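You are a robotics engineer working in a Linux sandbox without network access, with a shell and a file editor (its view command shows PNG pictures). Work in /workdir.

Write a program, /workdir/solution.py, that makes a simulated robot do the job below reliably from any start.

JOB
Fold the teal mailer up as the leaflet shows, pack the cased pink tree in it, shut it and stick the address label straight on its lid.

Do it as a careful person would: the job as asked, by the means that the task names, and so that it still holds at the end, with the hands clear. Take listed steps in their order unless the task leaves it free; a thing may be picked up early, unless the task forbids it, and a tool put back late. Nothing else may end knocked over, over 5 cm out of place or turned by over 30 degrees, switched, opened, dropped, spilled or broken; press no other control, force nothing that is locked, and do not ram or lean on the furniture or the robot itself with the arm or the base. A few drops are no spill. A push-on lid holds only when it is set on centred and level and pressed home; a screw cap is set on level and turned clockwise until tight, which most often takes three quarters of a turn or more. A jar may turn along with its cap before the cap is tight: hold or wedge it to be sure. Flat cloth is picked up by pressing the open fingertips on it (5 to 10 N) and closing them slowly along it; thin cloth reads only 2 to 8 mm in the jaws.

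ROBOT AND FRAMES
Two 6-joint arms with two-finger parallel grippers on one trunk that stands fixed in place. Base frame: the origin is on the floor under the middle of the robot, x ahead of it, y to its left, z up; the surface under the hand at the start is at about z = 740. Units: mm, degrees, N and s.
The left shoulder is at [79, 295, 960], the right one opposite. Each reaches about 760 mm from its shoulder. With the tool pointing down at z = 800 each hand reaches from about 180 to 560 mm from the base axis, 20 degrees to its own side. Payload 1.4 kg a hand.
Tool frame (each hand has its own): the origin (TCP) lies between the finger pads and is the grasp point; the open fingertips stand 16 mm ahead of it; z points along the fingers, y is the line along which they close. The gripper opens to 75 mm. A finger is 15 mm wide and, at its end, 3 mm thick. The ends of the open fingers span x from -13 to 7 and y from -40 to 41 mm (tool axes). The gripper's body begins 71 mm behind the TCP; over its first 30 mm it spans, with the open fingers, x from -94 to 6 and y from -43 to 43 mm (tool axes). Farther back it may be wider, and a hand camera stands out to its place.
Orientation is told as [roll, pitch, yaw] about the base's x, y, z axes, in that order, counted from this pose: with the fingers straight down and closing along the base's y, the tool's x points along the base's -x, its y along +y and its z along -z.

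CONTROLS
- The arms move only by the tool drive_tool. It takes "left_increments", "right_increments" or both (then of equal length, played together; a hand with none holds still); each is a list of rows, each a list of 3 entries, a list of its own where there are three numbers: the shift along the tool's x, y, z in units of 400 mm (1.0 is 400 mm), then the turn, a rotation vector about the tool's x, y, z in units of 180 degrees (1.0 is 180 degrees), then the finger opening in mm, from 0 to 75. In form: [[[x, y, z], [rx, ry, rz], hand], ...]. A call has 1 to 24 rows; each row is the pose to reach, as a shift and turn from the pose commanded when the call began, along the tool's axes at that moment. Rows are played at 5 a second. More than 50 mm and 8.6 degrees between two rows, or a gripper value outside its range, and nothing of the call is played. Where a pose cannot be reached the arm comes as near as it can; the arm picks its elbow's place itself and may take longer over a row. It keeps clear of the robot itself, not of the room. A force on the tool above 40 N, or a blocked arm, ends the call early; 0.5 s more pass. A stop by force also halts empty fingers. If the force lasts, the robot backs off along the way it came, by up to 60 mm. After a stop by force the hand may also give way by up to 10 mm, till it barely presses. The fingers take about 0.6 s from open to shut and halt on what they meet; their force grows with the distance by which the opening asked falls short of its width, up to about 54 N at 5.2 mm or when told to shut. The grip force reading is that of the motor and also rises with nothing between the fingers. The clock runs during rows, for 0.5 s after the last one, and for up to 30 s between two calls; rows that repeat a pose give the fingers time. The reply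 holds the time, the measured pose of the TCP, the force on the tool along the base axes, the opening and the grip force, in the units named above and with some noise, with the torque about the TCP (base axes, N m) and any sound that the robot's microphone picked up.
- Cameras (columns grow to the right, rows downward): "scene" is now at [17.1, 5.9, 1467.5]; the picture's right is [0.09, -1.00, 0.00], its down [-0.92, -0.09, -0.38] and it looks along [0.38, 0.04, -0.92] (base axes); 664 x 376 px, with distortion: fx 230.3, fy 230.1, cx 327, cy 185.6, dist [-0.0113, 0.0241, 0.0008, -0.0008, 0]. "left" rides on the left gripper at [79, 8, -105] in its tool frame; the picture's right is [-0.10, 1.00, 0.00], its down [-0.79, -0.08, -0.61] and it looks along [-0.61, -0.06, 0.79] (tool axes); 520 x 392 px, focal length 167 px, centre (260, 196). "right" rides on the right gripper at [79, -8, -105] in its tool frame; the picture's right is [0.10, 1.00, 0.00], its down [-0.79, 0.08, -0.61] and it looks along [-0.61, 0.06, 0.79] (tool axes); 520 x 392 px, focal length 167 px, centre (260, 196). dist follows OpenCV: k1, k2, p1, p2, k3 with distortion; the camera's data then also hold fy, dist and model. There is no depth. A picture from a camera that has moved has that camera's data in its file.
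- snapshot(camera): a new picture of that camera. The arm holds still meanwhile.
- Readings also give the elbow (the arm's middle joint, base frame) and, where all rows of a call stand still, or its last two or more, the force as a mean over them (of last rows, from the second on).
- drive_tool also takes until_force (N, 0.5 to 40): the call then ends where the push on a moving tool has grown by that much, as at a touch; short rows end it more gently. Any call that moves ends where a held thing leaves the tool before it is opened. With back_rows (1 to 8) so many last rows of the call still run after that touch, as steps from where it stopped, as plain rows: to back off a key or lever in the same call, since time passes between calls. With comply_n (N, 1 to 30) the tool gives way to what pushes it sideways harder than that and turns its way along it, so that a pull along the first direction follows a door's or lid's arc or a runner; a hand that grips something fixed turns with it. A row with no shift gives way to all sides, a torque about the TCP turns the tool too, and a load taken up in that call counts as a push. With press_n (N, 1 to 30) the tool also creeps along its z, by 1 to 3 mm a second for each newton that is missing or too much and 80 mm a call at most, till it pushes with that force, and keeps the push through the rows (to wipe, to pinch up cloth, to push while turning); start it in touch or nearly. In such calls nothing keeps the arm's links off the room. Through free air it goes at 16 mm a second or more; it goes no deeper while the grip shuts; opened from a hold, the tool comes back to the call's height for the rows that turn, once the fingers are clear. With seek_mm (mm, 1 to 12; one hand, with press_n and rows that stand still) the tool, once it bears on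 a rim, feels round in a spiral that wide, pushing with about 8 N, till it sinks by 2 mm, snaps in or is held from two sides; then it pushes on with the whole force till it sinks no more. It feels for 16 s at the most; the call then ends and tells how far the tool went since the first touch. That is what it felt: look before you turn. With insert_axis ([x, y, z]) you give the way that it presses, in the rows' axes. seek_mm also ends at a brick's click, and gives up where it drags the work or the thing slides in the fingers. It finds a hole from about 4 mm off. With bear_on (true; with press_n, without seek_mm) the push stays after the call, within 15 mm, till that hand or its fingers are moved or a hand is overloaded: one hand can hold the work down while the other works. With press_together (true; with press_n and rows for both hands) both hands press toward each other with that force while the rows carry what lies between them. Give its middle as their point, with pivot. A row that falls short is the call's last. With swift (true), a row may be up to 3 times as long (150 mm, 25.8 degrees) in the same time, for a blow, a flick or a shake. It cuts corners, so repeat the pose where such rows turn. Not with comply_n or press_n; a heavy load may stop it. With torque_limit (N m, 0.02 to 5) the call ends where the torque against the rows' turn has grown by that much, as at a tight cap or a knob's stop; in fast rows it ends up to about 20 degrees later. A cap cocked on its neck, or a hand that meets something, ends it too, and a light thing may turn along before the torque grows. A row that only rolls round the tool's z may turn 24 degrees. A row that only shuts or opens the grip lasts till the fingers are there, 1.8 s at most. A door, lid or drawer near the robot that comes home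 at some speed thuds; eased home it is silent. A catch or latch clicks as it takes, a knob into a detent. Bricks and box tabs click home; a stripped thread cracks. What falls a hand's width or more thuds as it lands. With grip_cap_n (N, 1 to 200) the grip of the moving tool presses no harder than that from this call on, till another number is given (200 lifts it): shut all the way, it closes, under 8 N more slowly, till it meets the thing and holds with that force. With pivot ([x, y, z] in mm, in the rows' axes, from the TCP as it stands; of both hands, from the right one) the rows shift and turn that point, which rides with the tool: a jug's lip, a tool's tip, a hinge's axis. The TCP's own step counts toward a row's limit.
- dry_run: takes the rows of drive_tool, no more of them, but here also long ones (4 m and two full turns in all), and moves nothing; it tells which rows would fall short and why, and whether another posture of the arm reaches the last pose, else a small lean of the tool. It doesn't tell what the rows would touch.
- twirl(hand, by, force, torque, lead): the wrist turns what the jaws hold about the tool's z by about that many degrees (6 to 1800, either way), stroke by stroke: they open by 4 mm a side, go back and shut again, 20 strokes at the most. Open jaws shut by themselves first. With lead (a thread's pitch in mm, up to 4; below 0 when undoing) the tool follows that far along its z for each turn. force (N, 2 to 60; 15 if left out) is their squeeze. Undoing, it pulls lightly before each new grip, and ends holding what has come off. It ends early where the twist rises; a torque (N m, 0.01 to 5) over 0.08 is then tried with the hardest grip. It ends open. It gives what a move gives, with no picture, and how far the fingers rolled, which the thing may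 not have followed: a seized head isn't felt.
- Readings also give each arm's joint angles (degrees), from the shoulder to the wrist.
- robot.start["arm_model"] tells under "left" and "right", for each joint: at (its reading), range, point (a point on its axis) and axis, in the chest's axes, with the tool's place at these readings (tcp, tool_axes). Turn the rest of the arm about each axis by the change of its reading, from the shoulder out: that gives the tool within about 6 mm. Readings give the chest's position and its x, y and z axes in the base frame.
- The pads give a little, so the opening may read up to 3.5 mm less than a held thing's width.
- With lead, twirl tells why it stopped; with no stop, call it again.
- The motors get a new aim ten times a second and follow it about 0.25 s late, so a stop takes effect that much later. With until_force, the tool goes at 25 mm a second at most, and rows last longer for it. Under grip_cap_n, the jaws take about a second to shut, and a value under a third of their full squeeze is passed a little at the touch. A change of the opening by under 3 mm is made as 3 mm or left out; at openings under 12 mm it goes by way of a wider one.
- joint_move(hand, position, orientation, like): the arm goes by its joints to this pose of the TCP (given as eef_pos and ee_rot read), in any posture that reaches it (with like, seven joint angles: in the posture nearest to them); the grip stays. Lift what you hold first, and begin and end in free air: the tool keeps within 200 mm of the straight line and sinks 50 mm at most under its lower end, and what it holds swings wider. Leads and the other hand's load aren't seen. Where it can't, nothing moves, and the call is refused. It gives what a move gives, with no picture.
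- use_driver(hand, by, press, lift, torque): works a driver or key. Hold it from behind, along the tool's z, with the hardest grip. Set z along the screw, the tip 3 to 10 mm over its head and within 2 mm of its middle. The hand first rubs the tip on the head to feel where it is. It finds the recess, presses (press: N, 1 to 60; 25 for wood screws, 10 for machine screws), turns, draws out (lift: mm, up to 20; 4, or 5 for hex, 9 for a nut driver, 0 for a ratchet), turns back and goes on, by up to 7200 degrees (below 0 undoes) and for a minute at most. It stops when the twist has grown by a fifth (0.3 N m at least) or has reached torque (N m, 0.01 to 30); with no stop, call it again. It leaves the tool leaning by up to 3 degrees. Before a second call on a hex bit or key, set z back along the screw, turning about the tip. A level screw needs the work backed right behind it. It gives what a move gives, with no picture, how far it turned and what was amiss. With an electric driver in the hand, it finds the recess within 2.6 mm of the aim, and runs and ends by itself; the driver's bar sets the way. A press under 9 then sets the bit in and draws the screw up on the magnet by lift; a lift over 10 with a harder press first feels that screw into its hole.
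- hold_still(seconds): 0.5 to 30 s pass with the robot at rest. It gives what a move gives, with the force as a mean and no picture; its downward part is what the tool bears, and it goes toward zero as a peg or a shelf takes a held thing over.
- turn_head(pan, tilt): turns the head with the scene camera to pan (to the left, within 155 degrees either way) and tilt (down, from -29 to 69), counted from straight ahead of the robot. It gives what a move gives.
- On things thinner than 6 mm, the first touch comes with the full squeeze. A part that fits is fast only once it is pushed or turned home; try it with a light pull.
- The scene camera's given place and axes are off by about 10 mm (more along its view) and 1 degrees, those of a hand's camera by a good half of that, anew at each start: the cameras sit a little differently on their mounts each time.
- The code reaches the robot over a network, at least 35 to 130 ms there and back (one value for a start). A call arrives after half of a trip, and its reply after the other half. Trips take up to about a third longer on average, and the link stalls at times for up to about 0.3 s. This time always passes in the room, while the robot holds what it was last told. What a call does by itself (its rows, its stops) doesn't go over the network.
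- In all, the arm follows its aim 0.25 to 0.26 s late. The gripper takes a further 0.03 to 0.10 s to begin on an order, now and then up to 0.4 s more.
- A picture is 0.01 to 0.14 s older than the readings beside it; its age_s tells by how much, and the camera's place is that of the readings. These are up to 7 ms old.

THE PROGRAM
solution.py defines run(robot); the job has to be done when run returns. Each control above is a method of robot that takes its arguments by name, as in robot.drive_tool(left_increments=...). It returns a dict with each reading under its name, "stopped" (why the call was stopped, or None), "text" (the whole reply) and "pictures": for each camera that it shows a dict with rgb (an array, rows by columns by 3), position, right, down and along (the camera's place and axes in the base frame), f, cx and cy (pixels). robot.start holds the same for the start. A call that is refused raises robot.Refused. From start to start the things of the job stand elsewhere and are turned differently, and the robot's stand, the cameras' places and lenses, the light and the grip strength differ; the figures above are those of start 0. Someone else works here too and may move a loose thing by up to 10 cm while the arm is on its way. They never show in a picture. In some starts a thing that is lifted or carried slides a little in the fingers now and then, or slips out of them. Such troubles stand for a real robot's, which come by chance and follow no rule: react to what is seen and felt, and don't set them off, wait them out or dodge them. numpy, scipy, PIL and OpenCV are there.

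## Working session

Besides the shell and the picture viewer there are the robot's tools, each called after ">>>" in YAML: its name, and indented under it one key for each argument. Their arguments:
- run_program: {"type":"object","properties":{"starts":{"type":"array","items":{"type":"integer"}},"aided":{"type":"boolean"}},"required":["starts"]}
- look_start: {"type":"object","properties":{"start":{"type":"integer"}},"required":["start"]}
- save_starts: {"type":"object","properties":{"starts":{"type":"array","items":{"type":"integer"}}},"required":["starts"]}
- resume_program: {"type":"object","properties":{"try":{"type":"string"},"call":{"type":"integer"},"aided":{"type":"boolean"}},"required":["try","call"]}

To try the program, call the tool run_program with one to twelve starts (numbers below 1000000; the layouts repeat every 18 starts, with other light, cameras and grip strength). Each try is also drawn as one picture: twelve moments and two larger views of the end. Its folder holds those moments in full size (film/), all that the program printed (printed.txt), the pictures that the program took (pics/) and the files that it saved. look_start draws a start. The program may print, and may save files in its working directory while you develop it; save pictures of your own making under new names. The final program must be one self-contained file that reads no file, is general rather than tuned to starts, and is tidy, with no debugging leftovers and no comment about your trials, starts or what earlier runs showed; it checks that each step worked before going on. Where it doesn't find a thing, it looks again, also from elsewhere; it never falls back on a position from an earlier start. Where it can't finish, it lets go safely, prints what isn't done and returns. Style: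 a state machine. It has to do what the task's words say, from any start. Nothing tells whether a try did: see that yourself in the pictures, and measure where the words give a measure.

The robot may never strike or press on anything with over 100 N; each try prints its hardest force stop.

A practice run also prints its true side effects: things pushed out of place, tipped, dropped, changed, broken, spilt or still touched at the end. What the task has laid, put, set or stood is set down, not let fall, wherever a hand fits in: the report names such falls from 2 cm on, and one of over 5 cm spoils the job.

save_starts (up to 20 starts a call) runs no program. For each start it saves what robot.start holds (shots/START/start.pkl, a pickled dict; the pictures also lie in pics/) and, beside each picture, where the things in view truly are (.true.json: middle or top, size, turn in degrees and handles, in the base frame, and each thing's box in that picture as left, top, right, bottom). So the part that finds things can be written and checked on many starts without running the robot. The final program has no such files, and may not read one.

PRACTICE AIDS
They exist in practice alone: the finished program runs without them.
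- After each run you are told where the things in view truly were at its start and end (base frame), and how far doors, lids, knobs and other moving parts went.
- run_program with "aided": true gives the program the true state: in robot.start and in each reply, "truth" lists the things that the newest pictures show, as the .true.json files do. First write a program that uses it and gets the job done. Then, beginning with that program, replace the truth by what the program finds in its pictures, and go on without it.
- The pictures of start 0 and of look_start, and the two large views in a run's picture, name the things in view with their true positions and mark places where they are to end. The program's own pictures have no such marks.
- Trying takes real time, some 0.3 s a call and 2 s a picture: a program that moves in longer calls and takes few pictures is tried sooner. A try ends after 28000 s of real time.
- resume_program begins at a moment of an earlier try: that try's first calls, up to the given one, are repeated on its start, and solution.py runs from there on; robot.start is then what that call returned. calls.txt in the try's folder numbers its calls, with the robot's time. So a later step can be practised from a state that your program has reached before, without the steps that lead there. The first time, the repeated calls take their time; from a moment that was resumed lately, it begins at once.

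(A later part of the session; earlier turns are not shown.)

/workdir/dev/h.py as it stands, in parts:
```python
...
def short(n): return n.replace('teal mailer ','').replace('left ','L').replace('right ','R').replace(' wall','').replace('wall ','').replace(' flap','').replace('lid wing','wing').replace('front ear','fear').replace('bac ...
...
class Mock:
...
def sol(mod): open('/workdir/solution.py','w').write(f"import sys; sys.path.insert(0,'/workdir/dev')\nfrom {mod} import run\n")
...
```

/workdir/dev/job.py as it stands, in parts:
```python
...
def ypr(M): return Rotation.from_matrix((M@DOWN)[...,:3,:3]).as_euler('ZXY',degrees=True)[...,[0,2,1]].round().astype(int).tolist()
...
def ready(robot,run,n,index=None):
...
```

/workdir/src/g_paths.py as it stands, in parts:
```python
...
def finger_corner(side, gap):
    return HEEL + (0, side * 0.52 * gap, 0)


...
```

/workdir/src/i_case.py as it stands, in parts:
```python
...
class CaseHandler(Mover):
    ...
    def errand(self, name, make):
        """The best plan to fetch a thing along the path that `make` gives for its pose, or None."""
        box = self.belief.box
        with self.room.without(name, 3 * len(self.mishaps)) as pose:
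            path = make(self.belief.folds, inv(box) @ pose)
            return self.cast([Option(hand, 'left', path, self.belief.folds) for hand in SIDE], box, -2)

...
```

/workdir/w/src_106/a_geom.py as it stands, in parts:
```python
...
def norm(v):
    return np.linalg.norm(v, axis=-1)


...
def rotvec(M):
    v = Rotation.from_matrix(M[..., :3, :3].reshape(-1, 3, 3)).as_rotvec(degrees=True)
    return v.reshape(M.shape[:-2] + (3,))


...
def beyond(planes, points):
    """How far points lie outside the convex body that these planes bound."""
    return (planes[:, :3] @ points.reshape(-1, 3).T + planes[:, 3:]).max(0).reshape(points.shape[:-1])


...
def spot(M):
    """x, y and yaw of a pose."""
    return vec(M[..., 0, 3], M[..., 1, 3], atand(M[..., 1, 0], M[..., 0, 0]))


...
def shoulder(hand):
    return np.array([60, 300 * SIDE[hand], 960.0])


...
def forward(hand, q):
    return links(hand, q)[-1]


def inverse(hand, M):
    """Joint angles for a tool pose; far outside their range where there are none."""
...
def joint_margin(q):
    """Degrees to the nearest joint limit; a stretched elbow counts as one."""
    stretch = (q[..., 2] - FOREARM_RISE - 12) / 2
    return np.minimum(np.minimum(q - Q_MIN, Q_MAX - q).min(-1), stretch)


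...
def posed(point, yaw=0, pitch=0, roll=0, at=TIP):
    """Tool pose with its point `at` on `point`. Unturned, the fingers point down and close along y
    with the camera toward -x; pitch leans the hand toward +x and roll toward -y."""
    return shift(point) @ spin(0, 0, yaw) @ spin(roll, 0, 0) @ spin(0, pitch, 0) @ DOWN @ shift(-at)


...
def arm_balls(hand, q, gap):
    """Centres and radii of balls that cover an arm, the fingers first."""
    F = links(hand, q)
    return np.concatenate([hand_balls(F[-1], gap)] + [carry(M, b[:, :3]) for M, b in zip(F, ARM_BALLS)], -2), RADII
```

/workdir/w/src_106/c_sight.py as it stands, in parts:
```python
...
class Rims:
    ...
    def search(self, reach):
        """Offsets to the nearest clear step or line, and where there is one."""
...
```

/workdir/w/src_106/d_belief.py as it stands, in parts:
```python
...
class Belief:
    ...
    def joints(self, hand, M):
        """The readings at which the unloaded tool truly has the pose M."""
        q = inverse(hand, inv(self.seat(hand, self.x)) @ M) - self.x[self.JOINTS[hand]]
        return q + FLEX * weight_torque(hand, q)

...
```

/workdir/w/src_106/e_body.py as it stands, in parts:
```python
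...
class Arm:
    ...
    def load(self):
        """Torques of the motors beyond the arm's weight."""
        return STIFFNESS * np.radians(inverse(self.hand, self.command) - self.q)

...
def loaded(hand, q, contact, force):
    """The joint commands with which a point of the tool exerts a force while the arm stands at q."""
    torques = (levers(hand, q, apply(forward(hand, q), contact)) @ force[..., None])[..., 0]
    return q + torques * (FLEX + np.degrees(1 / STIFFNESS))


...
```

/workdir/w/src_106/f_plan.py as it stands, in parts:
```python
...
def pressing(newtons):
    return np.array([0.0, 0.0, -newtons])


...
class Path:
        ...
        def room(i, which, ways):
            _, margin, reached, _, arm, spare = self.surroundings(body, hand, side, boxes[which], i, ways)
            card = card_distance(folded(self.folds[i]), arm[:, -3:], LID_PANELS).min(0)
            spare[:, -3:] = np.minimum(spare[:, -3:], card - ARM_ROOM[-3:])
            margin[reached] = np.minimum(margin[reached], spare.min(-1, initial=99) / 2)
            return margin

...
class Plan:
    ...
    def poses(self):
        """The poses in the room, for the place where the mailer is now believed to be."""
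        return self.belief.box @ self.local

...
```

```bash
cd /workdir; cat src/d_belief.py src/f_plan.py
```

```text
from c_sight import *

# ---------------------------------------------------------------------------
# What is believed about the arms, the cameras and the mailer: one Kalman filter
# ---------------------------------------------------------------------------

PLATE = np.array([(1, 0, 0, -165), (-1, 0, 0, -80), (0, 1, 0, -410), (0, -1, 0, -410), (0, 0, 1, -852),
                  (0, 0, -1, 785)], float)   # the plate that carries both arms


class Belief:
    JOINTS = {'left': slice(0, 6), 'right': slice(6, 12)}
    SEAT = {'left': slice(12, 18), 'right': slice(18, 24)}
    STAND, SCENE, BOX, FOLDS = slice(24, 30), slice(30, 36), slice(36, 42), slice(42, 42 + len(PANELS))

    def __init__(self):
        sigma = np.r_[2 * [1.5, 1.5, 1.5, 2, 2, 2], 2 * [1.5, 1.5, 1.5, 0.3, 0.3, 0.3], 5, 5, 5, 0.5, 0.7, 0.5,
                      10, 10, 14, 1, 1, 1, 20, 20, 0.1, 0.03, 0.03, 4, np.full(len(PANELS), 0.2)]
        self.x, self.P = np.zeros(len(sigma)), np.diag(sigma ** 2)
        self.x[self.STAND][4] = -0.6
        self.anchor = on_table(0, 0, 0)
        self.locked = np.array([panel.name.endswith(('bottom', 'top')) for panel in PANELS])   # too narrow to be seen

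    def seat(self, hand, x):
        return nudge(x[..., self.STAND], (60, 0, 960)) @ nudge(x[..., self.SEAT[hand]], shoulder(hand))

    def links_at(self, hand, q, load, x=None):
        """The angles that the links truly have at the readings q."""
        x = self.x if x is None else x
        return q + x[..., self.JOINTS[hand]] - FLEX * (weight_torque(hand, q) + load)

    def tool(self, hand, q, load=0, x=None):
        x = self.x if x is None else x
        return self.seat(hand, x) @ forward(hand, self.links_at(hand, q, load, x))

    def joints(self, hand, M):
        """The readings at which the unloaded tool truly has the pose M."""
        q = inverse(hand, inv(self.seat(hand, self.x)) @ M) - self.x[self.JOINTS[hand]]
        return q + FLEX * weight_torque(hand, q)

    def balls(self, hand, q, gap, load=0):
        centres, radii = arm_balls(hand, self.links_at(hand, q, load), gap)
        return carry(self.seat(hand, self.x), centres), radii

    def scene(self, given, x=None):
        return given @ nudge((self.x if x is None else x)[..., self.SCENE])

    def box_at(self, x):
        return nudge(x[..., self.BOX], self.anchor[:3, 3]) @ self.anchor

    @property
    def box(self):
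        return self.box_at(self.x)

    @property
    def folds(self):
        return self.x[self.FOLDS]

    def fold(self, name):
        return self.folds[INDEX[name]]

    def reset(self, index, value, sigma):
        self.x[index], self.P[index, :], self.P[:, index] = value, 0, 0
        self.P[index, index] = np.square(sigma)

    def expect_fold(self, name, angle, sigma):
        self.reset(self.FOLDS.start + INDEX[name], angle, 0.3 if name.endswith('top') else sigma)

    def lock_fold(self, name, angle, sigma=0.5):
        self.expect_fold(name, angle, sigma)
        self.locked[INDEX[name]] = True

    def doubt(self, scale=1.0):
        """Creases that have been bent creep unless they are locked, and the mailer is easily nudged."""
        bent = np.minimum(abs(self.folds), 50)
        bent[INDEX['lid']] = bent[INDEX['back']] / 2
        index = np.r_[self.BOX, self.FOLDS]
        self.P[index, index] += np.square(scale * np.r_[0.15, 0.15, 0, 0, 0, 0.1, (0.1 + bent / 35) * ~self.locked])

    def expect_box(self, pose=None, slide=0.0, turn=0.0, tilt=0.05):
        """The mailer may have moved on the table, to about this pose."""
        self.anchor = on_table(*spot(self.box if pose is None else pose))
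        index = self.BOX.start + np.arange(6)
        self.x[index] = 0
        self.P[index, index] += np.square([slide, slide, 0, 0, 0, turn])
        self.reset(index[2:5], 0, [0.1 + tilt, tilt, tilt])

    def fit(self, sights, balls):
        """Fit the mailer to pictures. A sight is a picture, its camera's pose as a function of the states,
        the doubt that is left in that pose, and which of the balls that hide things ride with the camera."""
        states = self.x + 1e-3 * np.vstack([0 * self.x, np.eye(len(self.x))])
        shots, H, noises = [], [np.eye(len(self.x))[self.FOLDS]], [np.full(len(PANELS), 0.2)]
        for view, camera_at, noise, riding in sights:
            cameras = inv(self.box_at(states)) @ camera_at(states)
            shots.append(Shot(view, cameras[0], apply(inv(self.box), balls[0]), balls[1], riding))
            moves, about = cameras[1:] @ inv(cameras[0]), shots[-1].about
            H.append(1e3 * np.c_[apply(moves, about) - about, rotvec(moves)].T)
            noises.append(noise)
        H = np.vstack(H)
        prior = H @ self.P @ H.T + np.diag(np.concatenate(noises) ** 2)
        fit, gain = Fit(shots, self.folds, prior), self.P @ H.T @ inv(prior)
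        fit.x, fit.P = self.x + gain @ fit.change, self.P - gain @ (prior - fit.spread) @ gain.T
        return fit
from copy import copy
from e_body import *

# ---------------------------------------------------------------------------
# Choosing how a hand is turned. Paths are written for the mailer's left side, in its
# frame; for the right side they are mirrored.
# ---------------------------------------------------------------------------

MIRROR = {'left': np.eye(4), 'right': np.diag([1.0, -1.0, 1.0, 1.0])}
SAME_SIDE = {'left': np.arange(len(PANELS)),
             'right': np.array([INDEX[' '.join(OTHER.get(word, word) for word in p.name.split())] for p in PANELS])}
FINGER_DEPTH = np.tile(16 - FINGER_BALLS[:, 2], 2)
ROOM_NEEDED = np.r_[np.interp(FINGER_DEPTH, (3, 11, 22, 68), (-3, -1.5, 0, 4)), np.full(len(BODY_BALLS), 6),
                    np.full(sum(map(len, ARM_BALLS)), 12)]
ARM_ROOM = (RADII + ROOM_NEEDED)[HAND_BALLS:]
LID_PANELS = [panel for panel, rides in zip(PANELS, RIDES_ON) if rides[INDEX['lid']]]
TIP_CORNERS = np.array([(x, y, 16.0) for x in (-8, 6) for y in (-1.7, 1.7)])
TURNS = np.array([posed((0, 0, 0), yaw, pitch, roll, at=np.zeros(3))
                  for yaw in range(-180, 180, 15) for pitch in range(-60, 61, 10) for roll in range(-60, 61, 10)
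                  if np.hypot(pitch, roll) < 66])


def mirrored(side, poses):
    return MIRROR[side] @ poses @ MIRROR[side]


def pressing(newtons):
    return np.array([0.0, 0.0, -newtons])


def creased(folds, **angles):
    folds = folds.copy()
    for name, angle in angles.items():
        folds[INDEX[name.replace('_', ' ')]] = angle
    return folds


def frame_of(name, folds):
    return folded(folds)[INDEX[name]]


def poking(point, direction, turns=TURNS):
    """Poses of a shut hand, turned every way, whose foremost corner touches a point."""
    corners = carry(turns, TIP_CORNERS)
    depth = corners @ direction
    weight = np.exp(depth - depth.max(-1, keepdims=True))
    middle = (corners * weight[..., None]).sum(-2) / weight.sum(-1, keepdims=True)
    return shift(point - middle - (depth.max(-1) - middle @ direction)[..., None] * direction) @ turns


def crowding(spare):
    return np.exp(-np.maximum(spare, -30) / 3)


class Sweep:
    """The rims of the panels that move as the creases go through some states, at every moment of the way."""

    CELL, MARGIN = 4.0, 16

    def __init__(self, states):
        self.moves = RIDES_ON @ np.ptp(states, axis=0) > 0
        way, chosen = np.r_[0, np.cumsum(abs(np.diff(states, axis=0)).max(1))], self.moves[RIM_PANEL]
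        moments = vec(*[np.interp(np.arange(0, way[-1] + 1.5, 1.5), way, angles) for angles in states.T])
        self.points = np.array([apply(folded(folds)[RIM_PANEL[chosen]], RIM[chosen] + (0, 0, CARD / 2))
                                for folds in moments])
        self.low = self.points.min((0, 1), initial=0) - self.CELL * self.MARGIN

    @cached_property
    def field(self):
        cells = np.rint((self.points.reshape(-1, 3) - self.low) / self.CELL).astype(int)
        empty = np.ones(cells.max(0) + self.MARGIN + 1, bool)
        empty[tuple(cells.T)] = False
        return (self.CELL * ndimage.distance_transform_edt(empty) - CARD / 2).astype(np.float32)

    def distance(self, points):
        cells = np.moveaxis((points - self.low) / self.CELL, -1, 0)
        return ndimage.map_coordinates(self.field, cells, order=1, mode='nearest')


class Path:
    """Stages of a move, each with the poses that the tool could take (its ways), its opening and the crease
    angles. After the first, the fingers may touch the panels named. A snug path may come that much nearer to the
    card. A free path may change from one way to another. Where the hand presses down, it also exerts the force
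    `shove`. A hand that holds the mailer keeps clear, at its last stage, of the sweep that the other hand causes,
    and takes the share `lever` of that hand's push."""

    def __init__(self, stages, touching=(), free=False, bias=0.0, contact=TIP, press=0, shove=(0, 0, 0), sweep=None,
                 snug=0, lever=1):
        poses, gaps, folds = zip(*stages)
        self.poses = np.array(np.broadcast_arrays(*poses)).reshape(len(stages), -1, 4, 4)
        self.gaps, self.folds = np.array(gaps, float), np.array(folds)
        self.touching, self.free, self.contact = touching, free, contact
        self.press, self.presses = np.max(press), np.broadcast_to(press, len(stages))
        self.shove, self.sweep, self.lever, self.renew = np.array(shove, float), sweep, lever, None
        self.crease = np.ptp(self.folds, axis=0).argmax()
        self.slack, self.cost = np.full((2, *self.poses.shape[:2]), -99.0)
        needed = (RADII + ROOM_NEEDED)[:HAND_BALLS]
        for i, (poses, gap, folds) in enumerate(zip(self.poses, self.gaps, self.folds)):
            centres = hand_balls(poses, gap)
            ways = np.flatnonzero((centres[..., 2] - needed).min(1) > -3)
            centres = centres[ways]
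            card = card_distance(folded(folds), centres) + snug
            card[[INDEX[name] for name in touching if i], :, :FINGERS] = 99
            spare = np.minimum(card.min(0), np.minimum(centres[..., 2], self.off_sweep(i, centres)))
            self.slack[i, ways], self.cost[i, ways] = (spare - needed).min(1), crowding(spare - needed).sum(1)
        self.cost += bias
        if not free:
            self.slack[:] = self.slack.min(0)

    def part(self, stages):
        part = copy(self)
        for name in ('poses', 'gaps', 'folds', 'presses', 'slack', 'cost'):
            setattr(part, name, getattr(self, name)[stages].copy())
        return part

    def off_sweep(self, i, points):
        return self.sweep.distance(points) if self.sweep and i == len(self.folds) - 1 else 99

    def surroundings(self, body, hand, side, boxes, i, ways):
        """Joint angles, their margins, the arm's balls and their spare room, for ways of a stage."""
        q, gap = body.belief.joints(hand, boxes @ mirrored(side, self.poses[i, ways])), self.gaps[i]
        margin = joint_margin(q) - 4
        reached = margin > -3
        centres = body.belief.balls(hand, q[reached], gap)[0]
        spare = np.minimum(body.room.obstacles(centres) - np.maximum(ROOM_NEEDED, 5),
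                           beyond(PLATE, centres) - ROOM_NEEDED) - RADII
        local = carry(np.broadcast_to(MIRROR[side] @ inv(boxes), (len(q), 4, 4))[reached], centres[:, HAND_BALLS:])
        spare[:, HAND_BALLS:] = np.minimum(spare[:, HAND_BALLS:], self.off_sweep(i, local) - ARM_ROOM)
        command = q[reached]
        if self.presses[i]:
            force = pressing(self.presses[i]) + (boxes @ MIRROR[side])[..., :3, :3] @ self.shove
            command = loaded(hand, command, TIP, np.broadcast_to(force, (len(q), 3))[reached])
            margin[reached] = np.minimum(margin[reached], joint_margin(command) - 3)
        spare = np.minimum(spare, beyond(PLATE, arm_balls(hand, command, gap)[0]) - RADII - 6)
        return q, margin, reached, centres, local, spare

    def leeway(self, body, hand, side, boxes):
        """Roughly, how much room (up to 12) the joints and the surroundings leave for each of many poses of the mailer."""
        def room(i, which, ways):
            _, margin, reached, _, arm, spare = self.surroundings(body, hand, side, boxes[which], i, ways)
            card = card_distance(folded(self.folds[i]), arm[:, -3:], LID_PANELS).min(0)
            spare[:, -3:] = np.minimum(spare[:, -3:], card - ARM_ROOM[-3:])
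            margin[reached] = np.minimum(margin[reached], spare.min(-1, initial=99) / 2)
            return margin

        stages = np.unique(np.rint(np.r_[np.linspace(0, len(self.poses) - 1, 5), 1, self.presses.argmax(),
                                         self.folds.sum(1).argmax()]))
        limit = np.full(len(boxes), 12.0)
        for group in stages.astype(int).reshape((-1, 1) if self.free else (1, -1))[::-1]:
            ways = np.flatnonzero(self.slack[group[0]] >= 0)
            ways, best = ways[::1 + len(ways) // 70], np.zeros(len(boxes))
            for batch in (ways[k::5] for k in range(5)):
                which, way = grid(np.flatnonzero(best < limit), batch).astype(int).T
                margin = limit[which]
                for i in group:
                    hopeful = margin > best[which]
                    which, way, margin = which[hopeful], way[hopeful], margin[hopeful]
                    for first in range(0, len(which), 5000):
                        part = slice(first, first + 5000)
                        margin[part] = np.minimum(margin[part], room(i, which[part], way[part]))
                np.maximum.at(best, which, margin)
            limit = best
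        return limit


class Plan:
    """The best way along a path for a hand and a pose of the mailer; its slack is below 0 where it is too tight."""

    def __init__(self, body, hand, side, path, box, others):
        self.hand, self.side, self.path, self.belief, self.holder = hand, side, path, body.belief, None
        self.slack, self.cost, self.slacks = -99.0, 1e6, np.full(path.slack.shape[1], -99.0)
        slack, cost = np.full(path.slack.shape, -99.0), np.full(path.slack.shape, 1e6)
        q = np.zeros(slack.shape + (6,))
        for i, box in enumerate(np.broadcast_to(box, (len(slack), 4, 4))):
            ways = np.flatnonzero((path.slack[i] > -3) & (path.free or slack[:i].min(0, initial=0) > -3))
            q[i, ways], margin, reached, centres, arm, spare = path.surroundings(body, hand, side, box, i, ways)
            ways, margin = ways[reached], margin[reached]
            if not len(ways):
                return
            other = ball_distance(centres, *(others[i] if isinstance(others, list) else others))
            spare = np.minimum(spare, other - 10 - RADII - ROOM_NEEDED)
            card = card_distance(folded(path.folds[i]), arm).min(0)
            spare[:, HAND_BALLS:] = np.minimum(spare[:, HAND_BALLS:], card - ARM_ROOM)
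            slack[i, ways] = np.minimum(np.minimum(spare.min(1), margin), path.slack[i, ways])
            cost[i, ways] = (path.cost[i, ways] + crowding(spare).sum(1) + crowding(spare.min(1) / 5)
                             + crowding(margin) + 3 * crowding(margin / 2.7) + 30 * (slack[i, ways] < 0))
        for pose in body.shunned:
            cost += 3 * np.exp(-(norm(rotvec(inv(pose) @ mirrored(side, path.poses[1]))) / 12) ** 2)
        self.ways = self.smoothest(cost) if path.free else np.full(len(cost), cost.sum(0).argmin())
        stages = np.arange(len(cost))
        self.local, self.q = mirrored(side, path.poses[stages, self.ways]), q[stages, self.ways]
        self.contact = apply(MIRROR[side], np.broadcast_to(path.contact, (cost.shape[1], 3))[self.ways[-1]])
        self.slack, self.cost, self.slacks = slack[stages, self.ways].min(), cost[stages, self.ways].mean(), slack.min(0)
        if norm(rotvec(inv(self.local[:-1]) @ self.local[1:])).max() > 45 and path.free:
            self.slack = -99.0

    def smoothest(self, cost):
        """The cheapest sequence of ways that turns little from stage to stage."""
        kept = np.argsort(cost, 1)[:, :500]
        turns = [self.path.poses[i, ways, :3, :3].reshape(-1, 9) for i, ways in enumerate(kept)]
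        total, back = cost[0, kept[0]], []
        for i in range(1, len(cost)):
            angle = np.degrees(np.arccos(np.clip((turns[i] @ turns[i - 1].T - 1) / 2, -1, 1)))
            sums = total + (angle / 12) ** 2 + 1e3 * (angle > 27)
            back.append(sums.argmin(1))
            total = sums.min(1) + cost[i, kept[i]]
        choice = [total.argmin()]
        for link in back[::-1]:
            choice.append(link[choice[-1]])
        return kept[np.arange(len(cost)), choice[::-1]]

    def refresh(self):
        """Keep the way, but follow the creases as they are now believed to stand."""
        if self.path.renew:
            path = self.path.renew(self.belief.folds[SAME_SIDE[self.side]])
            self.local = mirrored(self.side, path.poses[np.arange(len(self.ways)), self.ways])

    @property
    def poses(self):
        """The poses in the room, for the place where the mailer is now believed to be."""
        return self.belief.box @ self.local

    def balls(self):
        """The arm's balls at each stage."""
        return [self.belief.balls(self.hand, q, gap) for q, gap in zip(self.q, self.path.gaps)]
```

```bash
cd /workdir; export OMP_NUM_THREADS=1 OPENBLAS_NUM_THREADS=1; cat dev/mk.py; cat > dev/t70.py <<'E'
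from job import *
def rep(tag,hand,q,gap=75):
    c,r=arm_balls(hand,q,gap); d=beyond(PLATE,c)-r; i=d.argmin()
    up=slice(HAND_BALLS,HAND_BALLS+5); D=cdist(c[:HAND_BALLS],c[up])-r[:HAND_BALLS,None]-r[up]; j=np.unravel_index(D.argmin(),D.shape)
    print(tag,hand,q,'plate',d.min().round(1),i-FINGERS,c[i],'| self',D.min().round(1),j[0]-FINGERS,j[1],'xmin',(c[:,0]-r)[:HAND_BALLS].min().round(),'wrist',c[-3:].round().tolist())
m=Mock(); b=ready(m,'107_start27',214)
P=b.belief.box@posed((-52,-30,2),90,-1,-2,finger_corner(-1,57.6)); q=b.belief.joints('right',P)
for f in (0,5,10,16): rep(f,'right',loaded('right',q,TIP,pressing(f)))
m=Mock(); b=ready(m,'107_start25',1071)
print(spot(b.room.feeder))
p=b.errand('feeder',label_path); print(p.hand,p.slack,ypr(p.poses[:3]))
for q in p.q[:3]: rep('label','right',q,26)
E
cd dev; python3 t70.py; awk '$1>=262 && $1<=272' ../runs/107_start34/log.txt | cut -c1-150; grep -B3 '!! 271' ../runs/107_start34/printed.txt | cut -c1-200
```

```text
"python3 mk.py RUN N INDEX [stop]: the job on the mock robot from a checkpoint"
from job import *
a=sys.argv; os.makedirs('/tmp/mock',exist_ok=True); os.chdir('/tmp/mock')
resume(Mock(),a[1],int(a[2]),int(a[3]) if len(a)>3 else None,a[4] if len(a)>4 else None)
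262 l [19.8 110.5 7.8] err [-0.2 0.8 0.7] rot [0 0 -0] F [-2 -1 -2] gap 64>63.8 0N hold<fold
263 l [20.0 110.4 7.3] err [0.0 0.8 0.2] rot [0 -0 -0] F [-0 -1 -17] gap 64>63.8 0N bear<hold
264 r [-110.8 -72.1 38.4] err [-0.2 -2.1 -1.1] rot [-0 0 0] F [0 3 -0] gap 75>74.9 0N travel<approach
265 r [-110.7 -72.0 38.4] err [-0.1 -2.0 -1.1] rot [-0 0 0] F [0 3 -0] gap 75>74.9 0N travel<approach
266 LOOK right 0.81 268 0.2s Linner 25/25 Rinner 24/25 box 320 2 0
267 r [-52.6 -72.1 40.5] err [-0.8 -2.1 -1.6] rot [-0 0 0] F [0 2 -0] gap 75>74.9 0N settle<approach
268 r [-52.4 -69.8 7.2] err [-0.5 0.2 -0.9] rot [0 0 0] F [-0 0 -1] gap 75>74.9 0N settle<pinch
269 r [-51.8 -70.5 7.9] err [0.0 -0.4 -0.2] rot [-0 0 -0] F [-1 -1 0] gap 75>74.9 0N settle<pinch
270 r [-52.0 -70.3 2.1] err [-0.2 -0.3 0.0] rot [-0 0 -0] F [-2 -2 -1] gap 75>74.9 0N pinch<fold
271 r [-53.3 -70.3 1.4] err [0.0 0.0 0.0] rot [-0 0 -0] F [0 0 0] gap 75>74.6 0N bear<pinch
272 r [-53.3 -70.4 1.6] err [0.0 -0.1 0.1] rot [0 -0 0] F [0 0 -0] gap 75>74.6 0N back_off<recover
  STOP 249 stopped in row 3 (right hand): the held thing left the tool; the commanded pose is now the measured one
228-257 [4] lift the right edge: True | Rinner 24/25 | box 316 -3 -1 est 320 2 0 53s 416M
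  use rr 0 [[90, -5, -2], [90, -5, 47]] hold bottom 64 6 at [320.   2.   0.] 1s
  !! 271 right hand out of reach, approached as far as the arm can: row 2 (row 2: the arm would meet the robot's body; short by 11.0 mm and 2.0 degrees)Traceback (most recent call last):
  File "/workdir/dev/t70.py", line 6, in <module>
    m=Mock(); b=ready(m,'107_start27',214)
                ~~~~~^^^^^^^^^^^^^^^^^^^^^
  File "/workdir/dev/job.py", line 95, in ready
    _,name,v,_,_=pickle.load(open(glob.glob(f'/workdir/runs/{run}/scene1.pkl')[0],'rb')); b.room=Room(v,b.camera(name,v))
                                  ~~~~~~~~~~~~~~~~~~~~~~~~~~~~~~~~~~~~~~~~~~~~^^^
IndexError: list index out of range
```

```bash
cd /workdir/dev; export OMP_NUM_THREADS=1 OPENBLAS_NUM_THREADS=1; sed -i "s/'107_start27',214/'107_start27',205/" t70.py; cat >> t70.py <<'E'
m=Mock(); b=ready(m,'107_start34',257)
P=b.belief.box@posed((-52,-70,2),90,-5,-2,finger_corner(-1,57.6)); q=b.belief.joints('right',P)
for f in (0,5,10,16): rep(f,'right',loaded('right',q,TIP,pressing(f)))
E
python3 t70.py; python3 - <<'E'
import pickle
s=pickle.load(open('/workdir/shots/8/start.pkl','rb')); print(s.keys()); print({k:(v if k!='joints' else '') for k,v in s['arm_model'].items() if k not in('left','right')})
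E
grep -l dry_run *.py
```

```text
0 right [ 56.2  32.  118.4  27.5  88.1 -27. ] plate 15.2 -22 [193.2 -49.4 811.1] | self 155.3 24 0 xmin 180.0 wrist [[248.0, -19.0, 993.0], [272.0, 16.0, 928.0], [290.0, 44.0, 929.0]]
5 right [ 56.2  33.1 119.   26.7  87.8 -27. ] plate 12.2 -22 [190.2 -52.5 804.1] | self 155.7 24 0 xmin 177.0 wrist [[247.0, -20.0, 985.0], [270.0, 14.0, 919.0], [289.0, 42.0, 920.0]]
10 right [ 56.2  34.3 119.6  25.9  87.4 -27. ] plate 9.1 -22 [187.1 -55.8 797.3] | self 156.1 24 0 xmin 174.0 wrist [[247.0, -21.0, 977.0], [269.0, 12.0, 911.0], [287.0, 40.0, 911.0]]
16 right [ 56.2  35.7 120.3  24.9  86.9 -27. ] plate 5.3 -22 [183.3 -59.9 789.2] | self 156.7 24 0 xmin 170.0 wrist [[245.0, -23.0, 967.0], [267.0, 10.0, 900.0], [286.0, 37.0, 900.0]]
[ 321.4 -289.     8.2]
right -0.6869047071790817 [[98, -15, -32], [98, -15, -32], [98, -15, -32]]
label right [ -10.9  -42.5  171.7   28.3   66.7 -110.4] plate 5.4 -20 [ 183.4 -285.6  869.4] | self 32.8 19 0 xmin 124.0 wrist [[136.0, -315.0, 1041.0], [197.0, -326.0, 995.0], [227.0, -332.0, 1008.0]]
label right [  -6.   -24.1  167.9   11.8   68.9 -105.6] plate 18.5 15 [ 196.7 -255.3  885.5] | self 60.4 19 0 xmin 163.0 wrist [[173.0, -312.0, 1034.0], [236.0, -318.0, 990.0], [266.0, -322.0, 1004.0]]
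label right [  -8.6  -44.8  156.    45.4   67.7 -108.2] plate 52.4 -26 [ 225.4 -288.3  910.4] | self 57.6 19 0 xmin 140.0 wrist [[151.0, -314.0, 1109.0], [213.0, -323.0, 1065.0], [243.0, -328.0, 1078.0]]
0 right [ 56.   28.4 124.   24.9  88.3 -36.4] plate 9.0 -19 [187.  -14.2 815.5] | self 156.4 24 0 xmin 174.0 wrist [[237.0, -37.0, 995.0], [261.0, -1.0, 931.0], [280.0, 26.0, 932.0]]
5 right [ 56.   29.5 124.6  24.3  87.7 -36.4] plate 5.5 -19 [183.5 -17.4 808.9] | self 156.4 24 0 xmin 170.0 wrist [[237.0, -38.0, 988.0], [260.0, -3.0, 923.0], [278.0, 24.0, 924.0]]
10 right [ 56.   30.6 125.2  23.6  87.1 -36.4] plate 1.9 -19 [179.9 -20.7 802.5] | self 156.4 24 0 xmin 167.0 wrist [[236.0, -39.0, 980.0], [258.0, -5.0, 915.0], [277.0, 22.0, 915.0]]
16 right [ 56.   31.9 125.9  22.9  86.5 -36.4] plate -2.4 -19 [175.6 -24.9 795. ] | self 156.5 24 0 xmin 163.0 wrist [[235.0, -41.0, 972.0], [257.0, -8.0, 905.0], [275.0, 19.0, 905.0]]
dict_keys(['stopped', 'text', 'time_s', 'left_eef_pos', 'left_ee_rot', 'left_ft_force', 'left_wrist_torque', 'left_finger_gap', 'left_grasp_force', 'left_joint angles', 'left_elbow', 'right_eef_pos', 'right_ee_rot', 'right_ft_force', 'right_wrist_torque', 'right_finger_gap', 'right_grasp_force', 'right_joint angles', 'right_elbow', 'chest position', 'chest axes', 'head pan, tilt', 'pictures', 'arm_model'])
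{}
```

View /workdir/runs/107_start25/film.png

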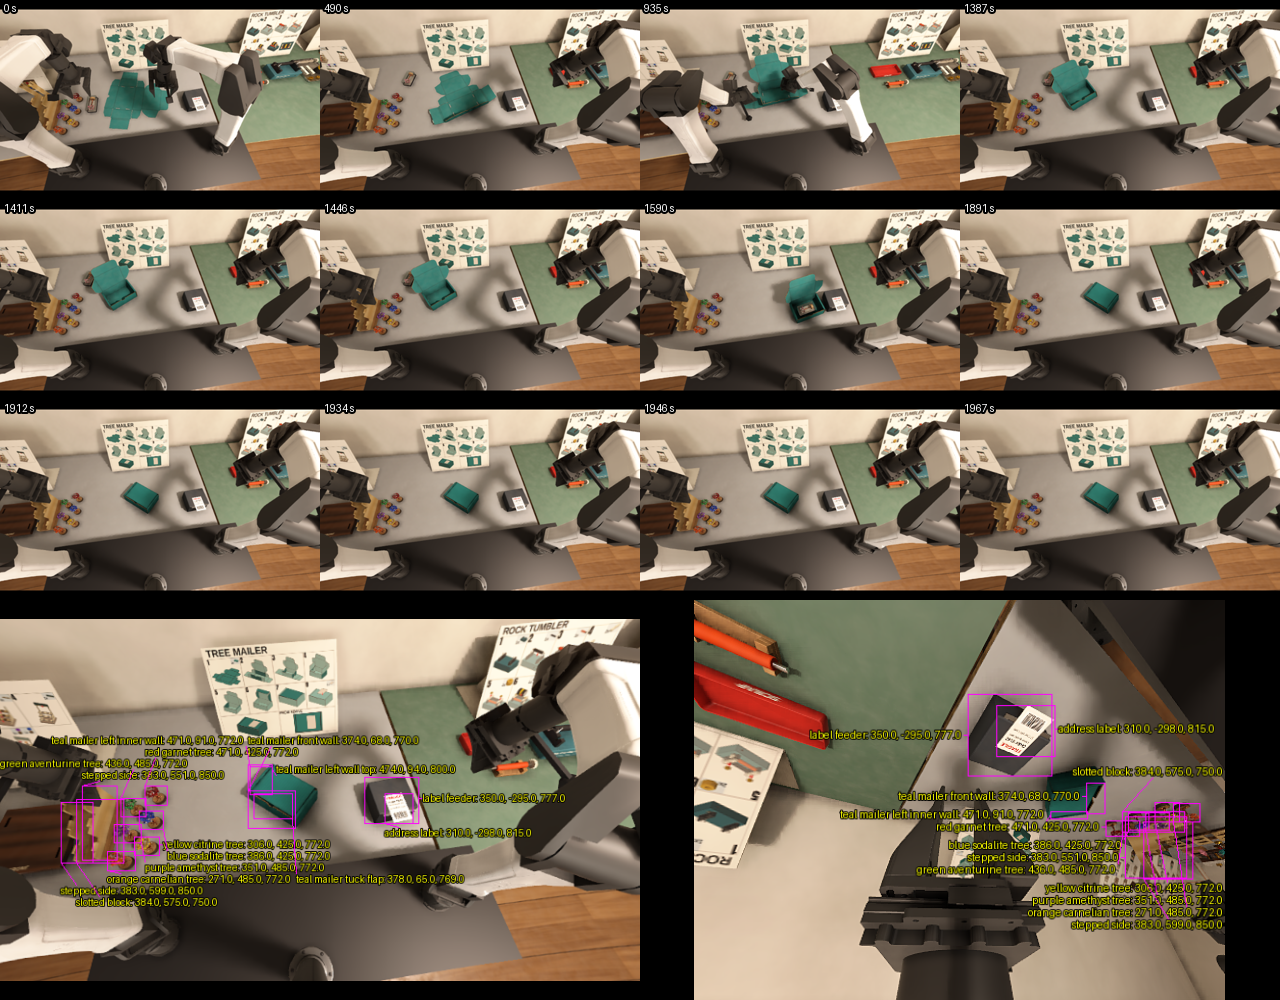

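```bash
cd /workdir/dev; export OMP_NUM_THREADS=1 OPENBLAS_NUM_THREADS=1; cat > x25.py <<'E'
from h import *
def near(hand,q,gap):
    c,r=arm_balls(hand,q,gap); s=shoulder(hand); H=np.r_[:HAND_BALLS,HAND_BALLS+10:HAND_BALLS+13]
    pl=(beyond(PLATE,c)-r).min(-1)
    base=(np.maximum(norm(c[...,H,:2]-s[:2])-60,c[...,H,2]-1000)-r[H]).min(-1)
    up=slice(HAND_BALLS,HAND_BALLS+5); se=(norm(c[...,:HAND_BALLS,None,:]-c[...,None,up,:])-r[:HAND_BALLS,None]-r[up]).min((-1,-2))
    mast=(norm(c[...,:2]-(0,0))-40-r).min(-1)
    return np.stack([pl,base,se,mast],-1)
def samples(hand,n,rng):
    s=SIDE[hand]; N=60000; out=[]
    P=posed(vec(rng.uniform(170,420,N),s*rng.uniform(-120,450,N),rng.uniform(690,960,N)),rng.uniform(-180,180,N),rng.uniform(-65,65,N),rng.uniform(-65,65,N))
    q=inverse(hand,P); k=joint_margin(q)>3; q=q[k]; P=P[k]; gap=rng.choice([0,26,75],len(q)); d=near(hand,q,gap)
    ok=np.flatnonzero((d.min(1)>25)&(d.min(1)<60)); cls=d[ok].argmin(1); print(np.bincount(cls))
    for c in range(3):
        got=0
        for i in ok[cls==c]:
            for _ in range(8):
                dq=rng.normal(size=6)*(6,6,6,8,8,8); e=q[i]+dq
                de=near(hand,e,gap[i])
                if joint_margin(e)>3 and -25<de[c]<-5 : out.append((q[i],e,gap[i])); got+=1; break
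            if got>=(n if c==0 else n//2): break
    return out
def run(robot):
    rng=np.random.default_rng(1); res=[]
    for hand in SIDE:
        a=Arm(hand,robot.start)
        for q0,q1,gap in samples(hand,130,rng):
            Q=np.vstack([np.linspace(a.q,q0,8)[1:],np.linspace(q0,q1,18)[1:]])
            st=inv(a.command)@forward(hand,Q)
            try: t=robot.dry_run(**{hand+'_increments':[[(m[:3,3]/400).tolist(),(rotvec(m)/180).tolist(),float(gap)] for m in st]})['text']
            except robot.Refused as e: t='REFUSED '+str(e)
            res.append((hand,Q,gap,t))
    pickle.dump(res,open('dry.pkl','wb')); print(len(res)); print(res[0][3][:900]); print(res[200][3][:900])
if __name__=='__main__':
    t=time.time(); print(len(samples('left',130,np.random.default_rng(0))),time.time()-t)
E
python3 x25.py && python3 -c "import h; h.sol('x25')"
```

```text
[4499  692  291  155]
224 2.6506452560424805
```

>>> run_program:
  starts: [7]
  aided: true

```text
start 7: the program ran to its end; ended at 25 s after 452 calls; force stops 0; side effects: none; picture: runs/108_start7/film.png
truly, at the start (base frame, mm): teal mailer middle [450.0, 137.0, 741.0], turned 168.0 degrees; cased pink tree middle [419.0, 338.0, 760.0], turned 178.0 degrees; teal mailer inside top [450.0, 133.0, 743.0], turned 168.0 degrees; address label middle [310.0, -298.0, 815.0], turned -86.0 degrees; teal mailer right lid wing middle [318.0, -15.0, 741.0], turned to 0.0 degrees (shut 90.0, open 0.0); teal mailer right front ear middle [360.0, 245.0, 741.0], turned to -0.0 degrees (shut 90.0, open 0.0); teal mailer right wall top middle [304.0, 168.0, 741.0], turned to 0.0 degrees (shut 90.0, open 0.0); teal mailer right inner wall middle [273.0, 175.0, 741.0], turned to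 0.0 degrees (shut 90.0, open 0.0); teal mailer right outer wall middle [335.0, 161.0, 741.0], turned to -0.0 degrees (shut 90.0, open 0.0); teal mailer right back ear middle [324.0, 75.0, 741.0], turned to 0.0 degrees (shut 90.0, open 0.0); yellow citrine tree middle [306.0, 425.0, 772.0], turned -90.0 degrees; teal mailer lid middle [414.0, -34.0, 741.0], turned to -0.0 degrees (shut 90.0, open 0.0); blue sodalite tree middle [386.0, 425.0, 772.0], turned -90.0 degrees; teal mailer tuck flap middle [397.0, -115.0, 741.0], turned to -0.0 degrees (shut 90.0, open 0.0); teal mailer front wall middle [469.0, 223.0, 741.0], turned to 0.0 degrees (shut 90.0, open 0.0); teal mailer back wall middle [432.0, 51.0, 741.0], turned to -0.0 degrees (shut 90.0, open 0.0)
truly, at the end (base frame, mm): teal mailer middle [450.0, 137.0, 741.0], turned 168.0 degrees; cased pink tree middle [419.0, 338.0, 760.0], turned 178.0 degrees; teal mailer inside top [450.0, 133.0, 743.0], turned 168.0 degrees; address label middle [310.0, -298.0, 815.0], turned -86.0 degrees; teal mailer right lid wing middle [318.0, -15.0, 741.0], turned to 0.0 degrees (shut 90.0, open 0.0); teal mailer right front ear middle [360.0, 245.0, 741.0], turned to -0.0 degrees (shut 90.0, open 0.0); teal mailer right wall top middle [304.0, 168.0, 741.0], turned to 0.0 degrees (shut 90.0, open 0.0); teal mailer right inner wall middle [273.0, 175.0, 741.0], turned to 0.0 degrees (shut 90.0, open 0.0); teal mailer right outer wall middle [335.0, 161.0, 741.0], turned to -0.0 degrees (shut 90.0, open 0.0); teal mailer right back ear middle [324.0, 75.0, 741.0], turned to 0.0 degrees (shut 90.0, open 0.0); yellow citrine tree middle [306.0, 425.0, 772.0], turned -90.0 degrees; teal mailer lid middle [414.0, -34.0,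 741.0], turned to -0.0 degrees (shut 90.0, open 0.0); blue sodalite tree middle [386.0, 425.0, 772.0], turned -90.0 degrees; teal mailer tuck flap middle [397.0, -115.0, 741.0], turned to -0.0 degrees (shut 90.0, open 0.0); teal mailer front wall middle [469.0, 223.0, 741.0], turned to 0.0 degrees (shut 90.0, open 0.0); teal mailer back wall middle [432.0, 51.0, 741.0], turned to -0.0 degrees (shut 90.0, open 0.0)
truly, parts that move: teal mailer right lid wing turns from 90 (shut) to 0 (open) degrees: 0 at the start, 0 to 0 on the way, 0 at the end; teal mailer right front ear turns from 90 (shut) to 0 (open) degrees: -0 at the start, -0 to -0 on the way, -0 at the end; teal mailer right wall top turns from 90 (shut) to 0 (open) degrees: 0 at the start, 0 to 0 on the way, 0 at the end; teal mailer right inner wall turns from 90 (shut) to 0 (open) degrees: 0 at the start, 0 to 0 on the way, 0 at the end; teal mailer right outer wall turns from 90 (shut) to 0 (open) degrees: -0 at the start, -0 to -0 on the way, -0 at the end; teal mailer right back ear turns from 90 (shut) to 0 (open) degrees: 0 at the start, 0 to 0 on the way, 0 at the end; teal mailer lid turns from 90 (shut) to 0 (open) degrees: -0 at the start, -0 to -0 on the way, -0 at the end; teal mailer tuck flap turns from 90 (shut) to 0 (open) degrees: -0 at the start, -0 to -0 on the way, -0 at the end
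[4474  677  329  183]
[4237  662  329  155]
452
every row is in reach
every row is in reach
```

```bash
cd /workdir/dev; export OMP_NUM_THREADS=1 OPENBLAS_NUM_THREADS=1; python3 -c "import h; h.sol('job')"; python3 - <<'E'
import pickle,re,collections
R=pickle.load(open('../runs/108_start7/dry.pkl','rb'))
c=collections.Counter(re.sub(r'[\d.]+','N',r[3])[:90] for r in R); print(c.most_common(8))
print([r[3] for r in R if 'body' in r[3]][3][:700])
E
```

```text
[('every row is in reach', 87), ('left hand would fall short: row N, N, N, N, N, N, N, N, N, N, N, N, N, N, N, N, N, N, N, N', 26), ("right hand would fall short: row N, N, N (row N: the arm would meet the robot's body; shor", 24), ("right hand would fall short: row N, N, N, N, N (row N: the arm would meet the robot's body", 22), ("right hand would fall short: row N, N, N, N (row N: the arm would meet the robot's body; s", 22), ("right hand would fall short: row N, N, N, N, N, N, N (row N: the arm would meet the robot'", 18), ("right hand would fall short: row N, N (row N: the arm would meet the robot's body; short b", 16), ("right hand would fall short: row N (row N: the arm would meet the robot's body; short by N", 16)]
left hand would fall short: row 18, 19, 20, 21, 22, 23, 24 (row 18: the arm would meet the robot's body; short by 4.0 mm and 2.0 degrees; no clear posture reaches the last pose from here; it does with the tool turned by [-14.0, -1.0, -6.0] degrees about the base axes)
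```

```bash
cd /workdir/dev; export OMP_NUM_THREADS=1 OPENBLAS_NUM_THREADS=1; cat > t71.py <<'E'
from x25 import *
import re
R=pickle.load(open('../runs/108_start7/dry.pkl','rb'))
free,hit=[],[]
for hand,Q,gap,t in R:
    m=re.search(r'\(row (\d+): (.*?); short by ([\d.]+) mm and ([\d.]+)',t)
    k=int(m[1])-1 if m else 24
    free+=[(hand,Q[i],gap) for i in range(7,k)]
    if m and 'body' in m[2] and k>=7: hit.append((hand,Q[k],gap,float(m[3]),float(m[4])))
if __name__=='__main__':
    print(len(free),len(hit))
    F=np.array([near(*f) for f in free]); Hh=np.array([near(*h[:3]) for h in hit])
    print('free pct',np.percentile(F,[0,.5,2,10],axis=0))
    for c in range(4):
        k=Hh.argmin(1)==c
        if k.any(): print(c,k.sum(),np.percentile(Hh[k,c],[0,10,50,90,97,100]))
    for h,d in sorted(zip(hit,Hh),key=lambda p:-p[1].min())[:28]:
        c,r=arm_balls(*h[:3]); i=(beyond(PLATE,c)-r).argmin()
        print(h[0][0],h[1].round(),h[2:],d.round(),i-FINGERS,c[i].round())
E
python3 t71.py
```

```text
4986 312
free pct [[-19.4 -17.5 -21.7  37. ]
 [-12.9 -11.  -12.5  50.6]
 [ -7.9  -5.5  -6.1  73.1]
 [  3.6   5.9   9.6 117.1]]
0 194 [-16.9 -12.1  -2.1  14.   19.5  26.6]
1 92 [-21.7 -11.7  -2.6  16.5  22.6  24.1]
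2 26 [-24.5 -16.1  -8.3   0.4   7.1  14.9]
r [ 38.  31. 115.  65.  83. 103.] (np.int64(0), 5.0, 1.0) [ 27. 148. 147. 157.] -36 [ 195. -108.  801.]
l [-25. -23. 141.  70.  78. -75.] (np.int64(26), 5.0, 1.0) [ 30.  24.  39. 177.] -36 [169. 364. 885.]
l [-56.  29. 132.  38.  79.  72.] (np.int64(0), 6.0, 2.0) [ 24. 121. 154. 259.] 3 [204. 433. 840.]
l [ 51.  -2. 144.   1.  52. -38.] (np.int64(0), 5.0, 1.0) [ 23. 111. 156. 115.] -10 [196.  18. 882.]
l [ -23.  -31.  144.   72.   53. -102.] (np.int64(0), 5.0, 1.0) [ 47.  23.  43. 170.] -36 [200. 282. 903.]
l [  65.  -38.  148.   63.   87. -101.] (np.int64(0), 4.0, 1.0) [ 33.  23.  49. 109.] -36 [156. 180. 888.]
l [-76.  59. 108.  67.  54.  18.] (np.int64(26), 7.0, 1.0) [ 23. 123.  78. 281.] -31 [191. 439. 788.]
r [ 18. -20. 139.  73.  87. -68.] (np.int64(0), 6.0, 2.0) [ 41.  23.  34. 213.] -35 [ 168. -293.  897.]
r [-91. -28. 145.  72.  50.  79.] (np.int64(26), 4.0, 1.0) [ 96.  22.  43. 118.] -32 [ 192. -424.  953.]
r [ 39.  43. 105.  62.  58.  80.] (np.int64(0), 4.0, 1.0) [ 21. 199. 190. 147.] -36 [189. -23. 807.]
r [  1. -27. 141.  69. 105.  61.] (np.int64(26), 4.0, 1.0) [ 34.  20.  37. 179.] -36 [ 183. -299.  890.]
r [70. 28. 93. 42. 86.  2.] (np.int64(0), 5.0, 0.0) [ 20. 211. 173.  79.] -31 [191.  86. 878.]
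l [ 40.  41. 122.  34.  50. 112.] (np.int64(0), 5.0, 1.0) [ 19. 166. 190. 144.] -36 [188.   3. 764.]
r [-48. -21. 136.  81.  79.  65.] (np.int64(26), 3.0, 1.0) [ 69.  19.  29. 158.] -35 [ 182. -324.  925.]
r [-69.  70. 105.  73.  76.  95.] (np.int64(26), 7.0, 2.0) [ 19.  82. 161. 284.] -4 [ 187. -442.  766.]
r [-19. -41. 144.  63.  77. -55.] (np.int64(0), 4.0, 1.0) [ 51.  18.  43. 176.] -36 [ 187. -342.  906.]
r [  3. -23. 137.  75.  78.  35.] (np.int64(0), 5.0, 1.0) [ 68.  18.  30. 170.] -35 [ 153. -235.  923.]
r [  5.  32. 145.  28. 134. -53.] (np.int64(0), 6.0, 1.0) [ 18.  76.  87. 226.] 3 [ 198. -361.  844.]
r [-47.  50. 115.  60.  70.  10.] (np.int64(0), 4.0, 1.0) [ 18.  91.  62. 269.] 0 [ 198. -436.  821.]
l [ 44.  34. 124.  37.  71. -74.] (np.int64(0), 8.0, 1.0) [ 17. 158. 181. 154.] 12 [197.  69. 837.]
l [  5.  27. 145.  30.  94. 106.] (np.int64(0), 7.0, 1.0) [ 17.  64. 117. 225.] 15 [197. 321. 824.]
l [  -4.  -41.  144.   68.   79. -113.] (np.int64(0), 3.0, 1.0) [ 57.  17.  40. 207.] -36 [218. 319. 912.]
r [ 23.  23. 145.  35. 112. -63.] (np.int64(26), 4.0, 2.0) [ 16.  66. 110. 212.] 15 [ 196. -234.  817.]
r [ 41.  12. 159. -38.  34. -91.] (np.int64(26), 6.0, 1.0) [ 16.  75. 131. 128.] -20 [194. -58. 876.]
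l [-32.  41. 138.  27.  74.  46.] (np.int64(26), 4.0, 1.0) [ 15.  69. 112. 257.] 3 [195. 349. 791.]
r [ 59. -45. 165.  29. 105. -47.] (np.int64(26), 4.0, 1.0) [ 15.  22.  51. 136.] -28 [ 188. -203.  875.]
r [-33.  -9. 154.  31.  82.  68.] (np.int64(26), 3.0, 4.0) [ 15.  66.  84. 204.] 12 [ 183. -419.  882.]
l [ 40.   3. 164. -34.  59.  92.] (np.int64(26), 10.0, 2.0) [ 15.  47. 109.  73.] -22 [187.  74. 880.]
```

```bash
cd /workdir/dev; export OMP_NUM_THREADS=1 OPENBLAS_NUM_THREADS=1; cat > t72.py <<'E'
from t71 import *
def balls(L): return np.array([arm_balls(x[0],x[1],75)[0]*(1,SIDE[x[0]],1) for x in L])
CF,CH=balls(free),balls(hit); short=np.array([h[3] for h in hit])
H=np.r_[:HAND_BALLS,HAND_BALLS+10:HAND_BALLS+13]; up=slice(HAND_BALLS,HAND_BALLS+5); r=RADII
def feats(c,p):
    pl=(np.maximum.reduce([c[...,0]-p[0],abs(c[...,1])-p[1],c[...,2]-p[2],p[3]-c[...,2]])-r).min(-1)
    base=(np.maximum(norm(c[:,H,:2]-(60,300))-p[4],c[:,H,2]-1000)-r[H]).min(-1)
    se=(norm(c[:,:HAND_BALLS,None,:]-c[:,None,up,:])-r[:HAND_BALLS,None]-r[up]).min((-1,-2))-p[5]
    return np.stack([pl,base,se],-1)
p=np.array([165,410,852,785,60,0.])
Hh=feats(CH,p); F=feats(CF,p)
for c in range(3):
    k=Hh.argmin(1)==c; print(c,k.sum(),np.percentile((Hh[:,c]+short)[k],[0,10,50,90,97,100]))
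for i in np.argsort(-(Hh.min(1)+short))[:22]:
    j=(beyond(PLATE,CH[i])-r).argmin(); print(hit[i][1].round(),hit[i][2],short[i],Hh[i].round(),j-FINGERS,CH[i,j].round())
E
python3 t72.py
```

```text
0 202 [-11.5  -5.4   1.9   9.9  13.3  21.9]
1 88 [-17.7  -6.7   2.   12.7  17.1  20. ]
2 22 [-20.5 -12.7  -5.1   0.4   2.6   4.7]
[ 62.   2. 156. -24. 105. -74.] 75 8.0 [ 14.  77. 131.] 12 [180.  40. 881.]
[ -2.  -6. 139.  75.  69.  99.] 75 6.0 [39. 14. 28.] -14 [208. 221. 881.]
[-91. -28. 145.  72.  50.  79.] 26 4.0 [95. 15. 38.] -32 [195. 448. 952.]
[  36.   -1.  140.   83.  129. -102.] 75 4.0 [49. 14. 15.] -19 [195. 262. 914.]
[-19.  60. 112.  68. 131.  49.] 26 6.0 [11. 66. 96.] -7 [184. 431. 823.]
[ 76.  30. 113.  63. 135. -60.] 0 8.0 [  9. 172. 148.] 13 [179.  15. 876.]
[ -3. -27. 148.  70.  47.  93.] 26 5.0 [76. 11. 35.] -1 [218. 246. 941.]
[-19. -41. 144.  63.  77. -55.] 0 4.0 [48. 12. 41.] -36 [164. 312. 903.]
[ -23.  -31.  144.   72.   53. -102.] 0 5.0 [46. 10. 37.] -18 [164. 273. 902.]
[-16.   1. 153.  21. 108. 110.] 26 3.0 [12. 78. 97.] -19 [190. 377. 844.]
[ 65.  38.  97.  34.  90. -63.] 26 3.0 [ 11. 295. 227.] 15 [ 191. -100.  873.]
[-42. -36. 166.  34.  55.  62.] 75 8.0 [ 6.  9. 42.] -19 [167. 352. 871.]
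[  65.  -38.  148.   63.   87. -101.] 0 4.0 [28. 10. 46.] -18 [147. 216. 883.]
[  42.   65.  143.  -63.   76. -103.] 26 12.0 [  1.  98. 190.] 35 [214. 163. 822.]
[-72. -25. 148.  61.  66.  44.] 75 3.0 [28. 10. 43.] -35 [155. 349. 883.]
[ -6. -24. 146.  67.  61. -95.] 75 6.0 [20.  7. 43.] -18 [144. 264. 875.]
[ 39. -54. 154.  60. 115. -57.] 0 8.0 [43.  5. 40.] -35 [183. 310. 898.]
[ 67. -21. 146.  33.  70. -76.] 75 6.0 [  6.  62. 110.] -36 [118.  93. 862.]
[ 61. -14. 158.   1. 104. -94.] 75 8.0 [  4.  47. 102.] -19 [175. 119. 869.]
[-46.  -4. 156.  12.  78.  70.] 0 4.0 [ 8. 68. 98.] -20 [186. 421. 838.]
[-76.  59. 108.  67.  54.  18.] 26 7.0 [  5. 100.  78.] -34 [174. 419. 782.]
[ 52. -54. 169.  23.  86.  89.] 75 9.0 [ 3. 12. 47.] -17 [142. 115. 858.]
```

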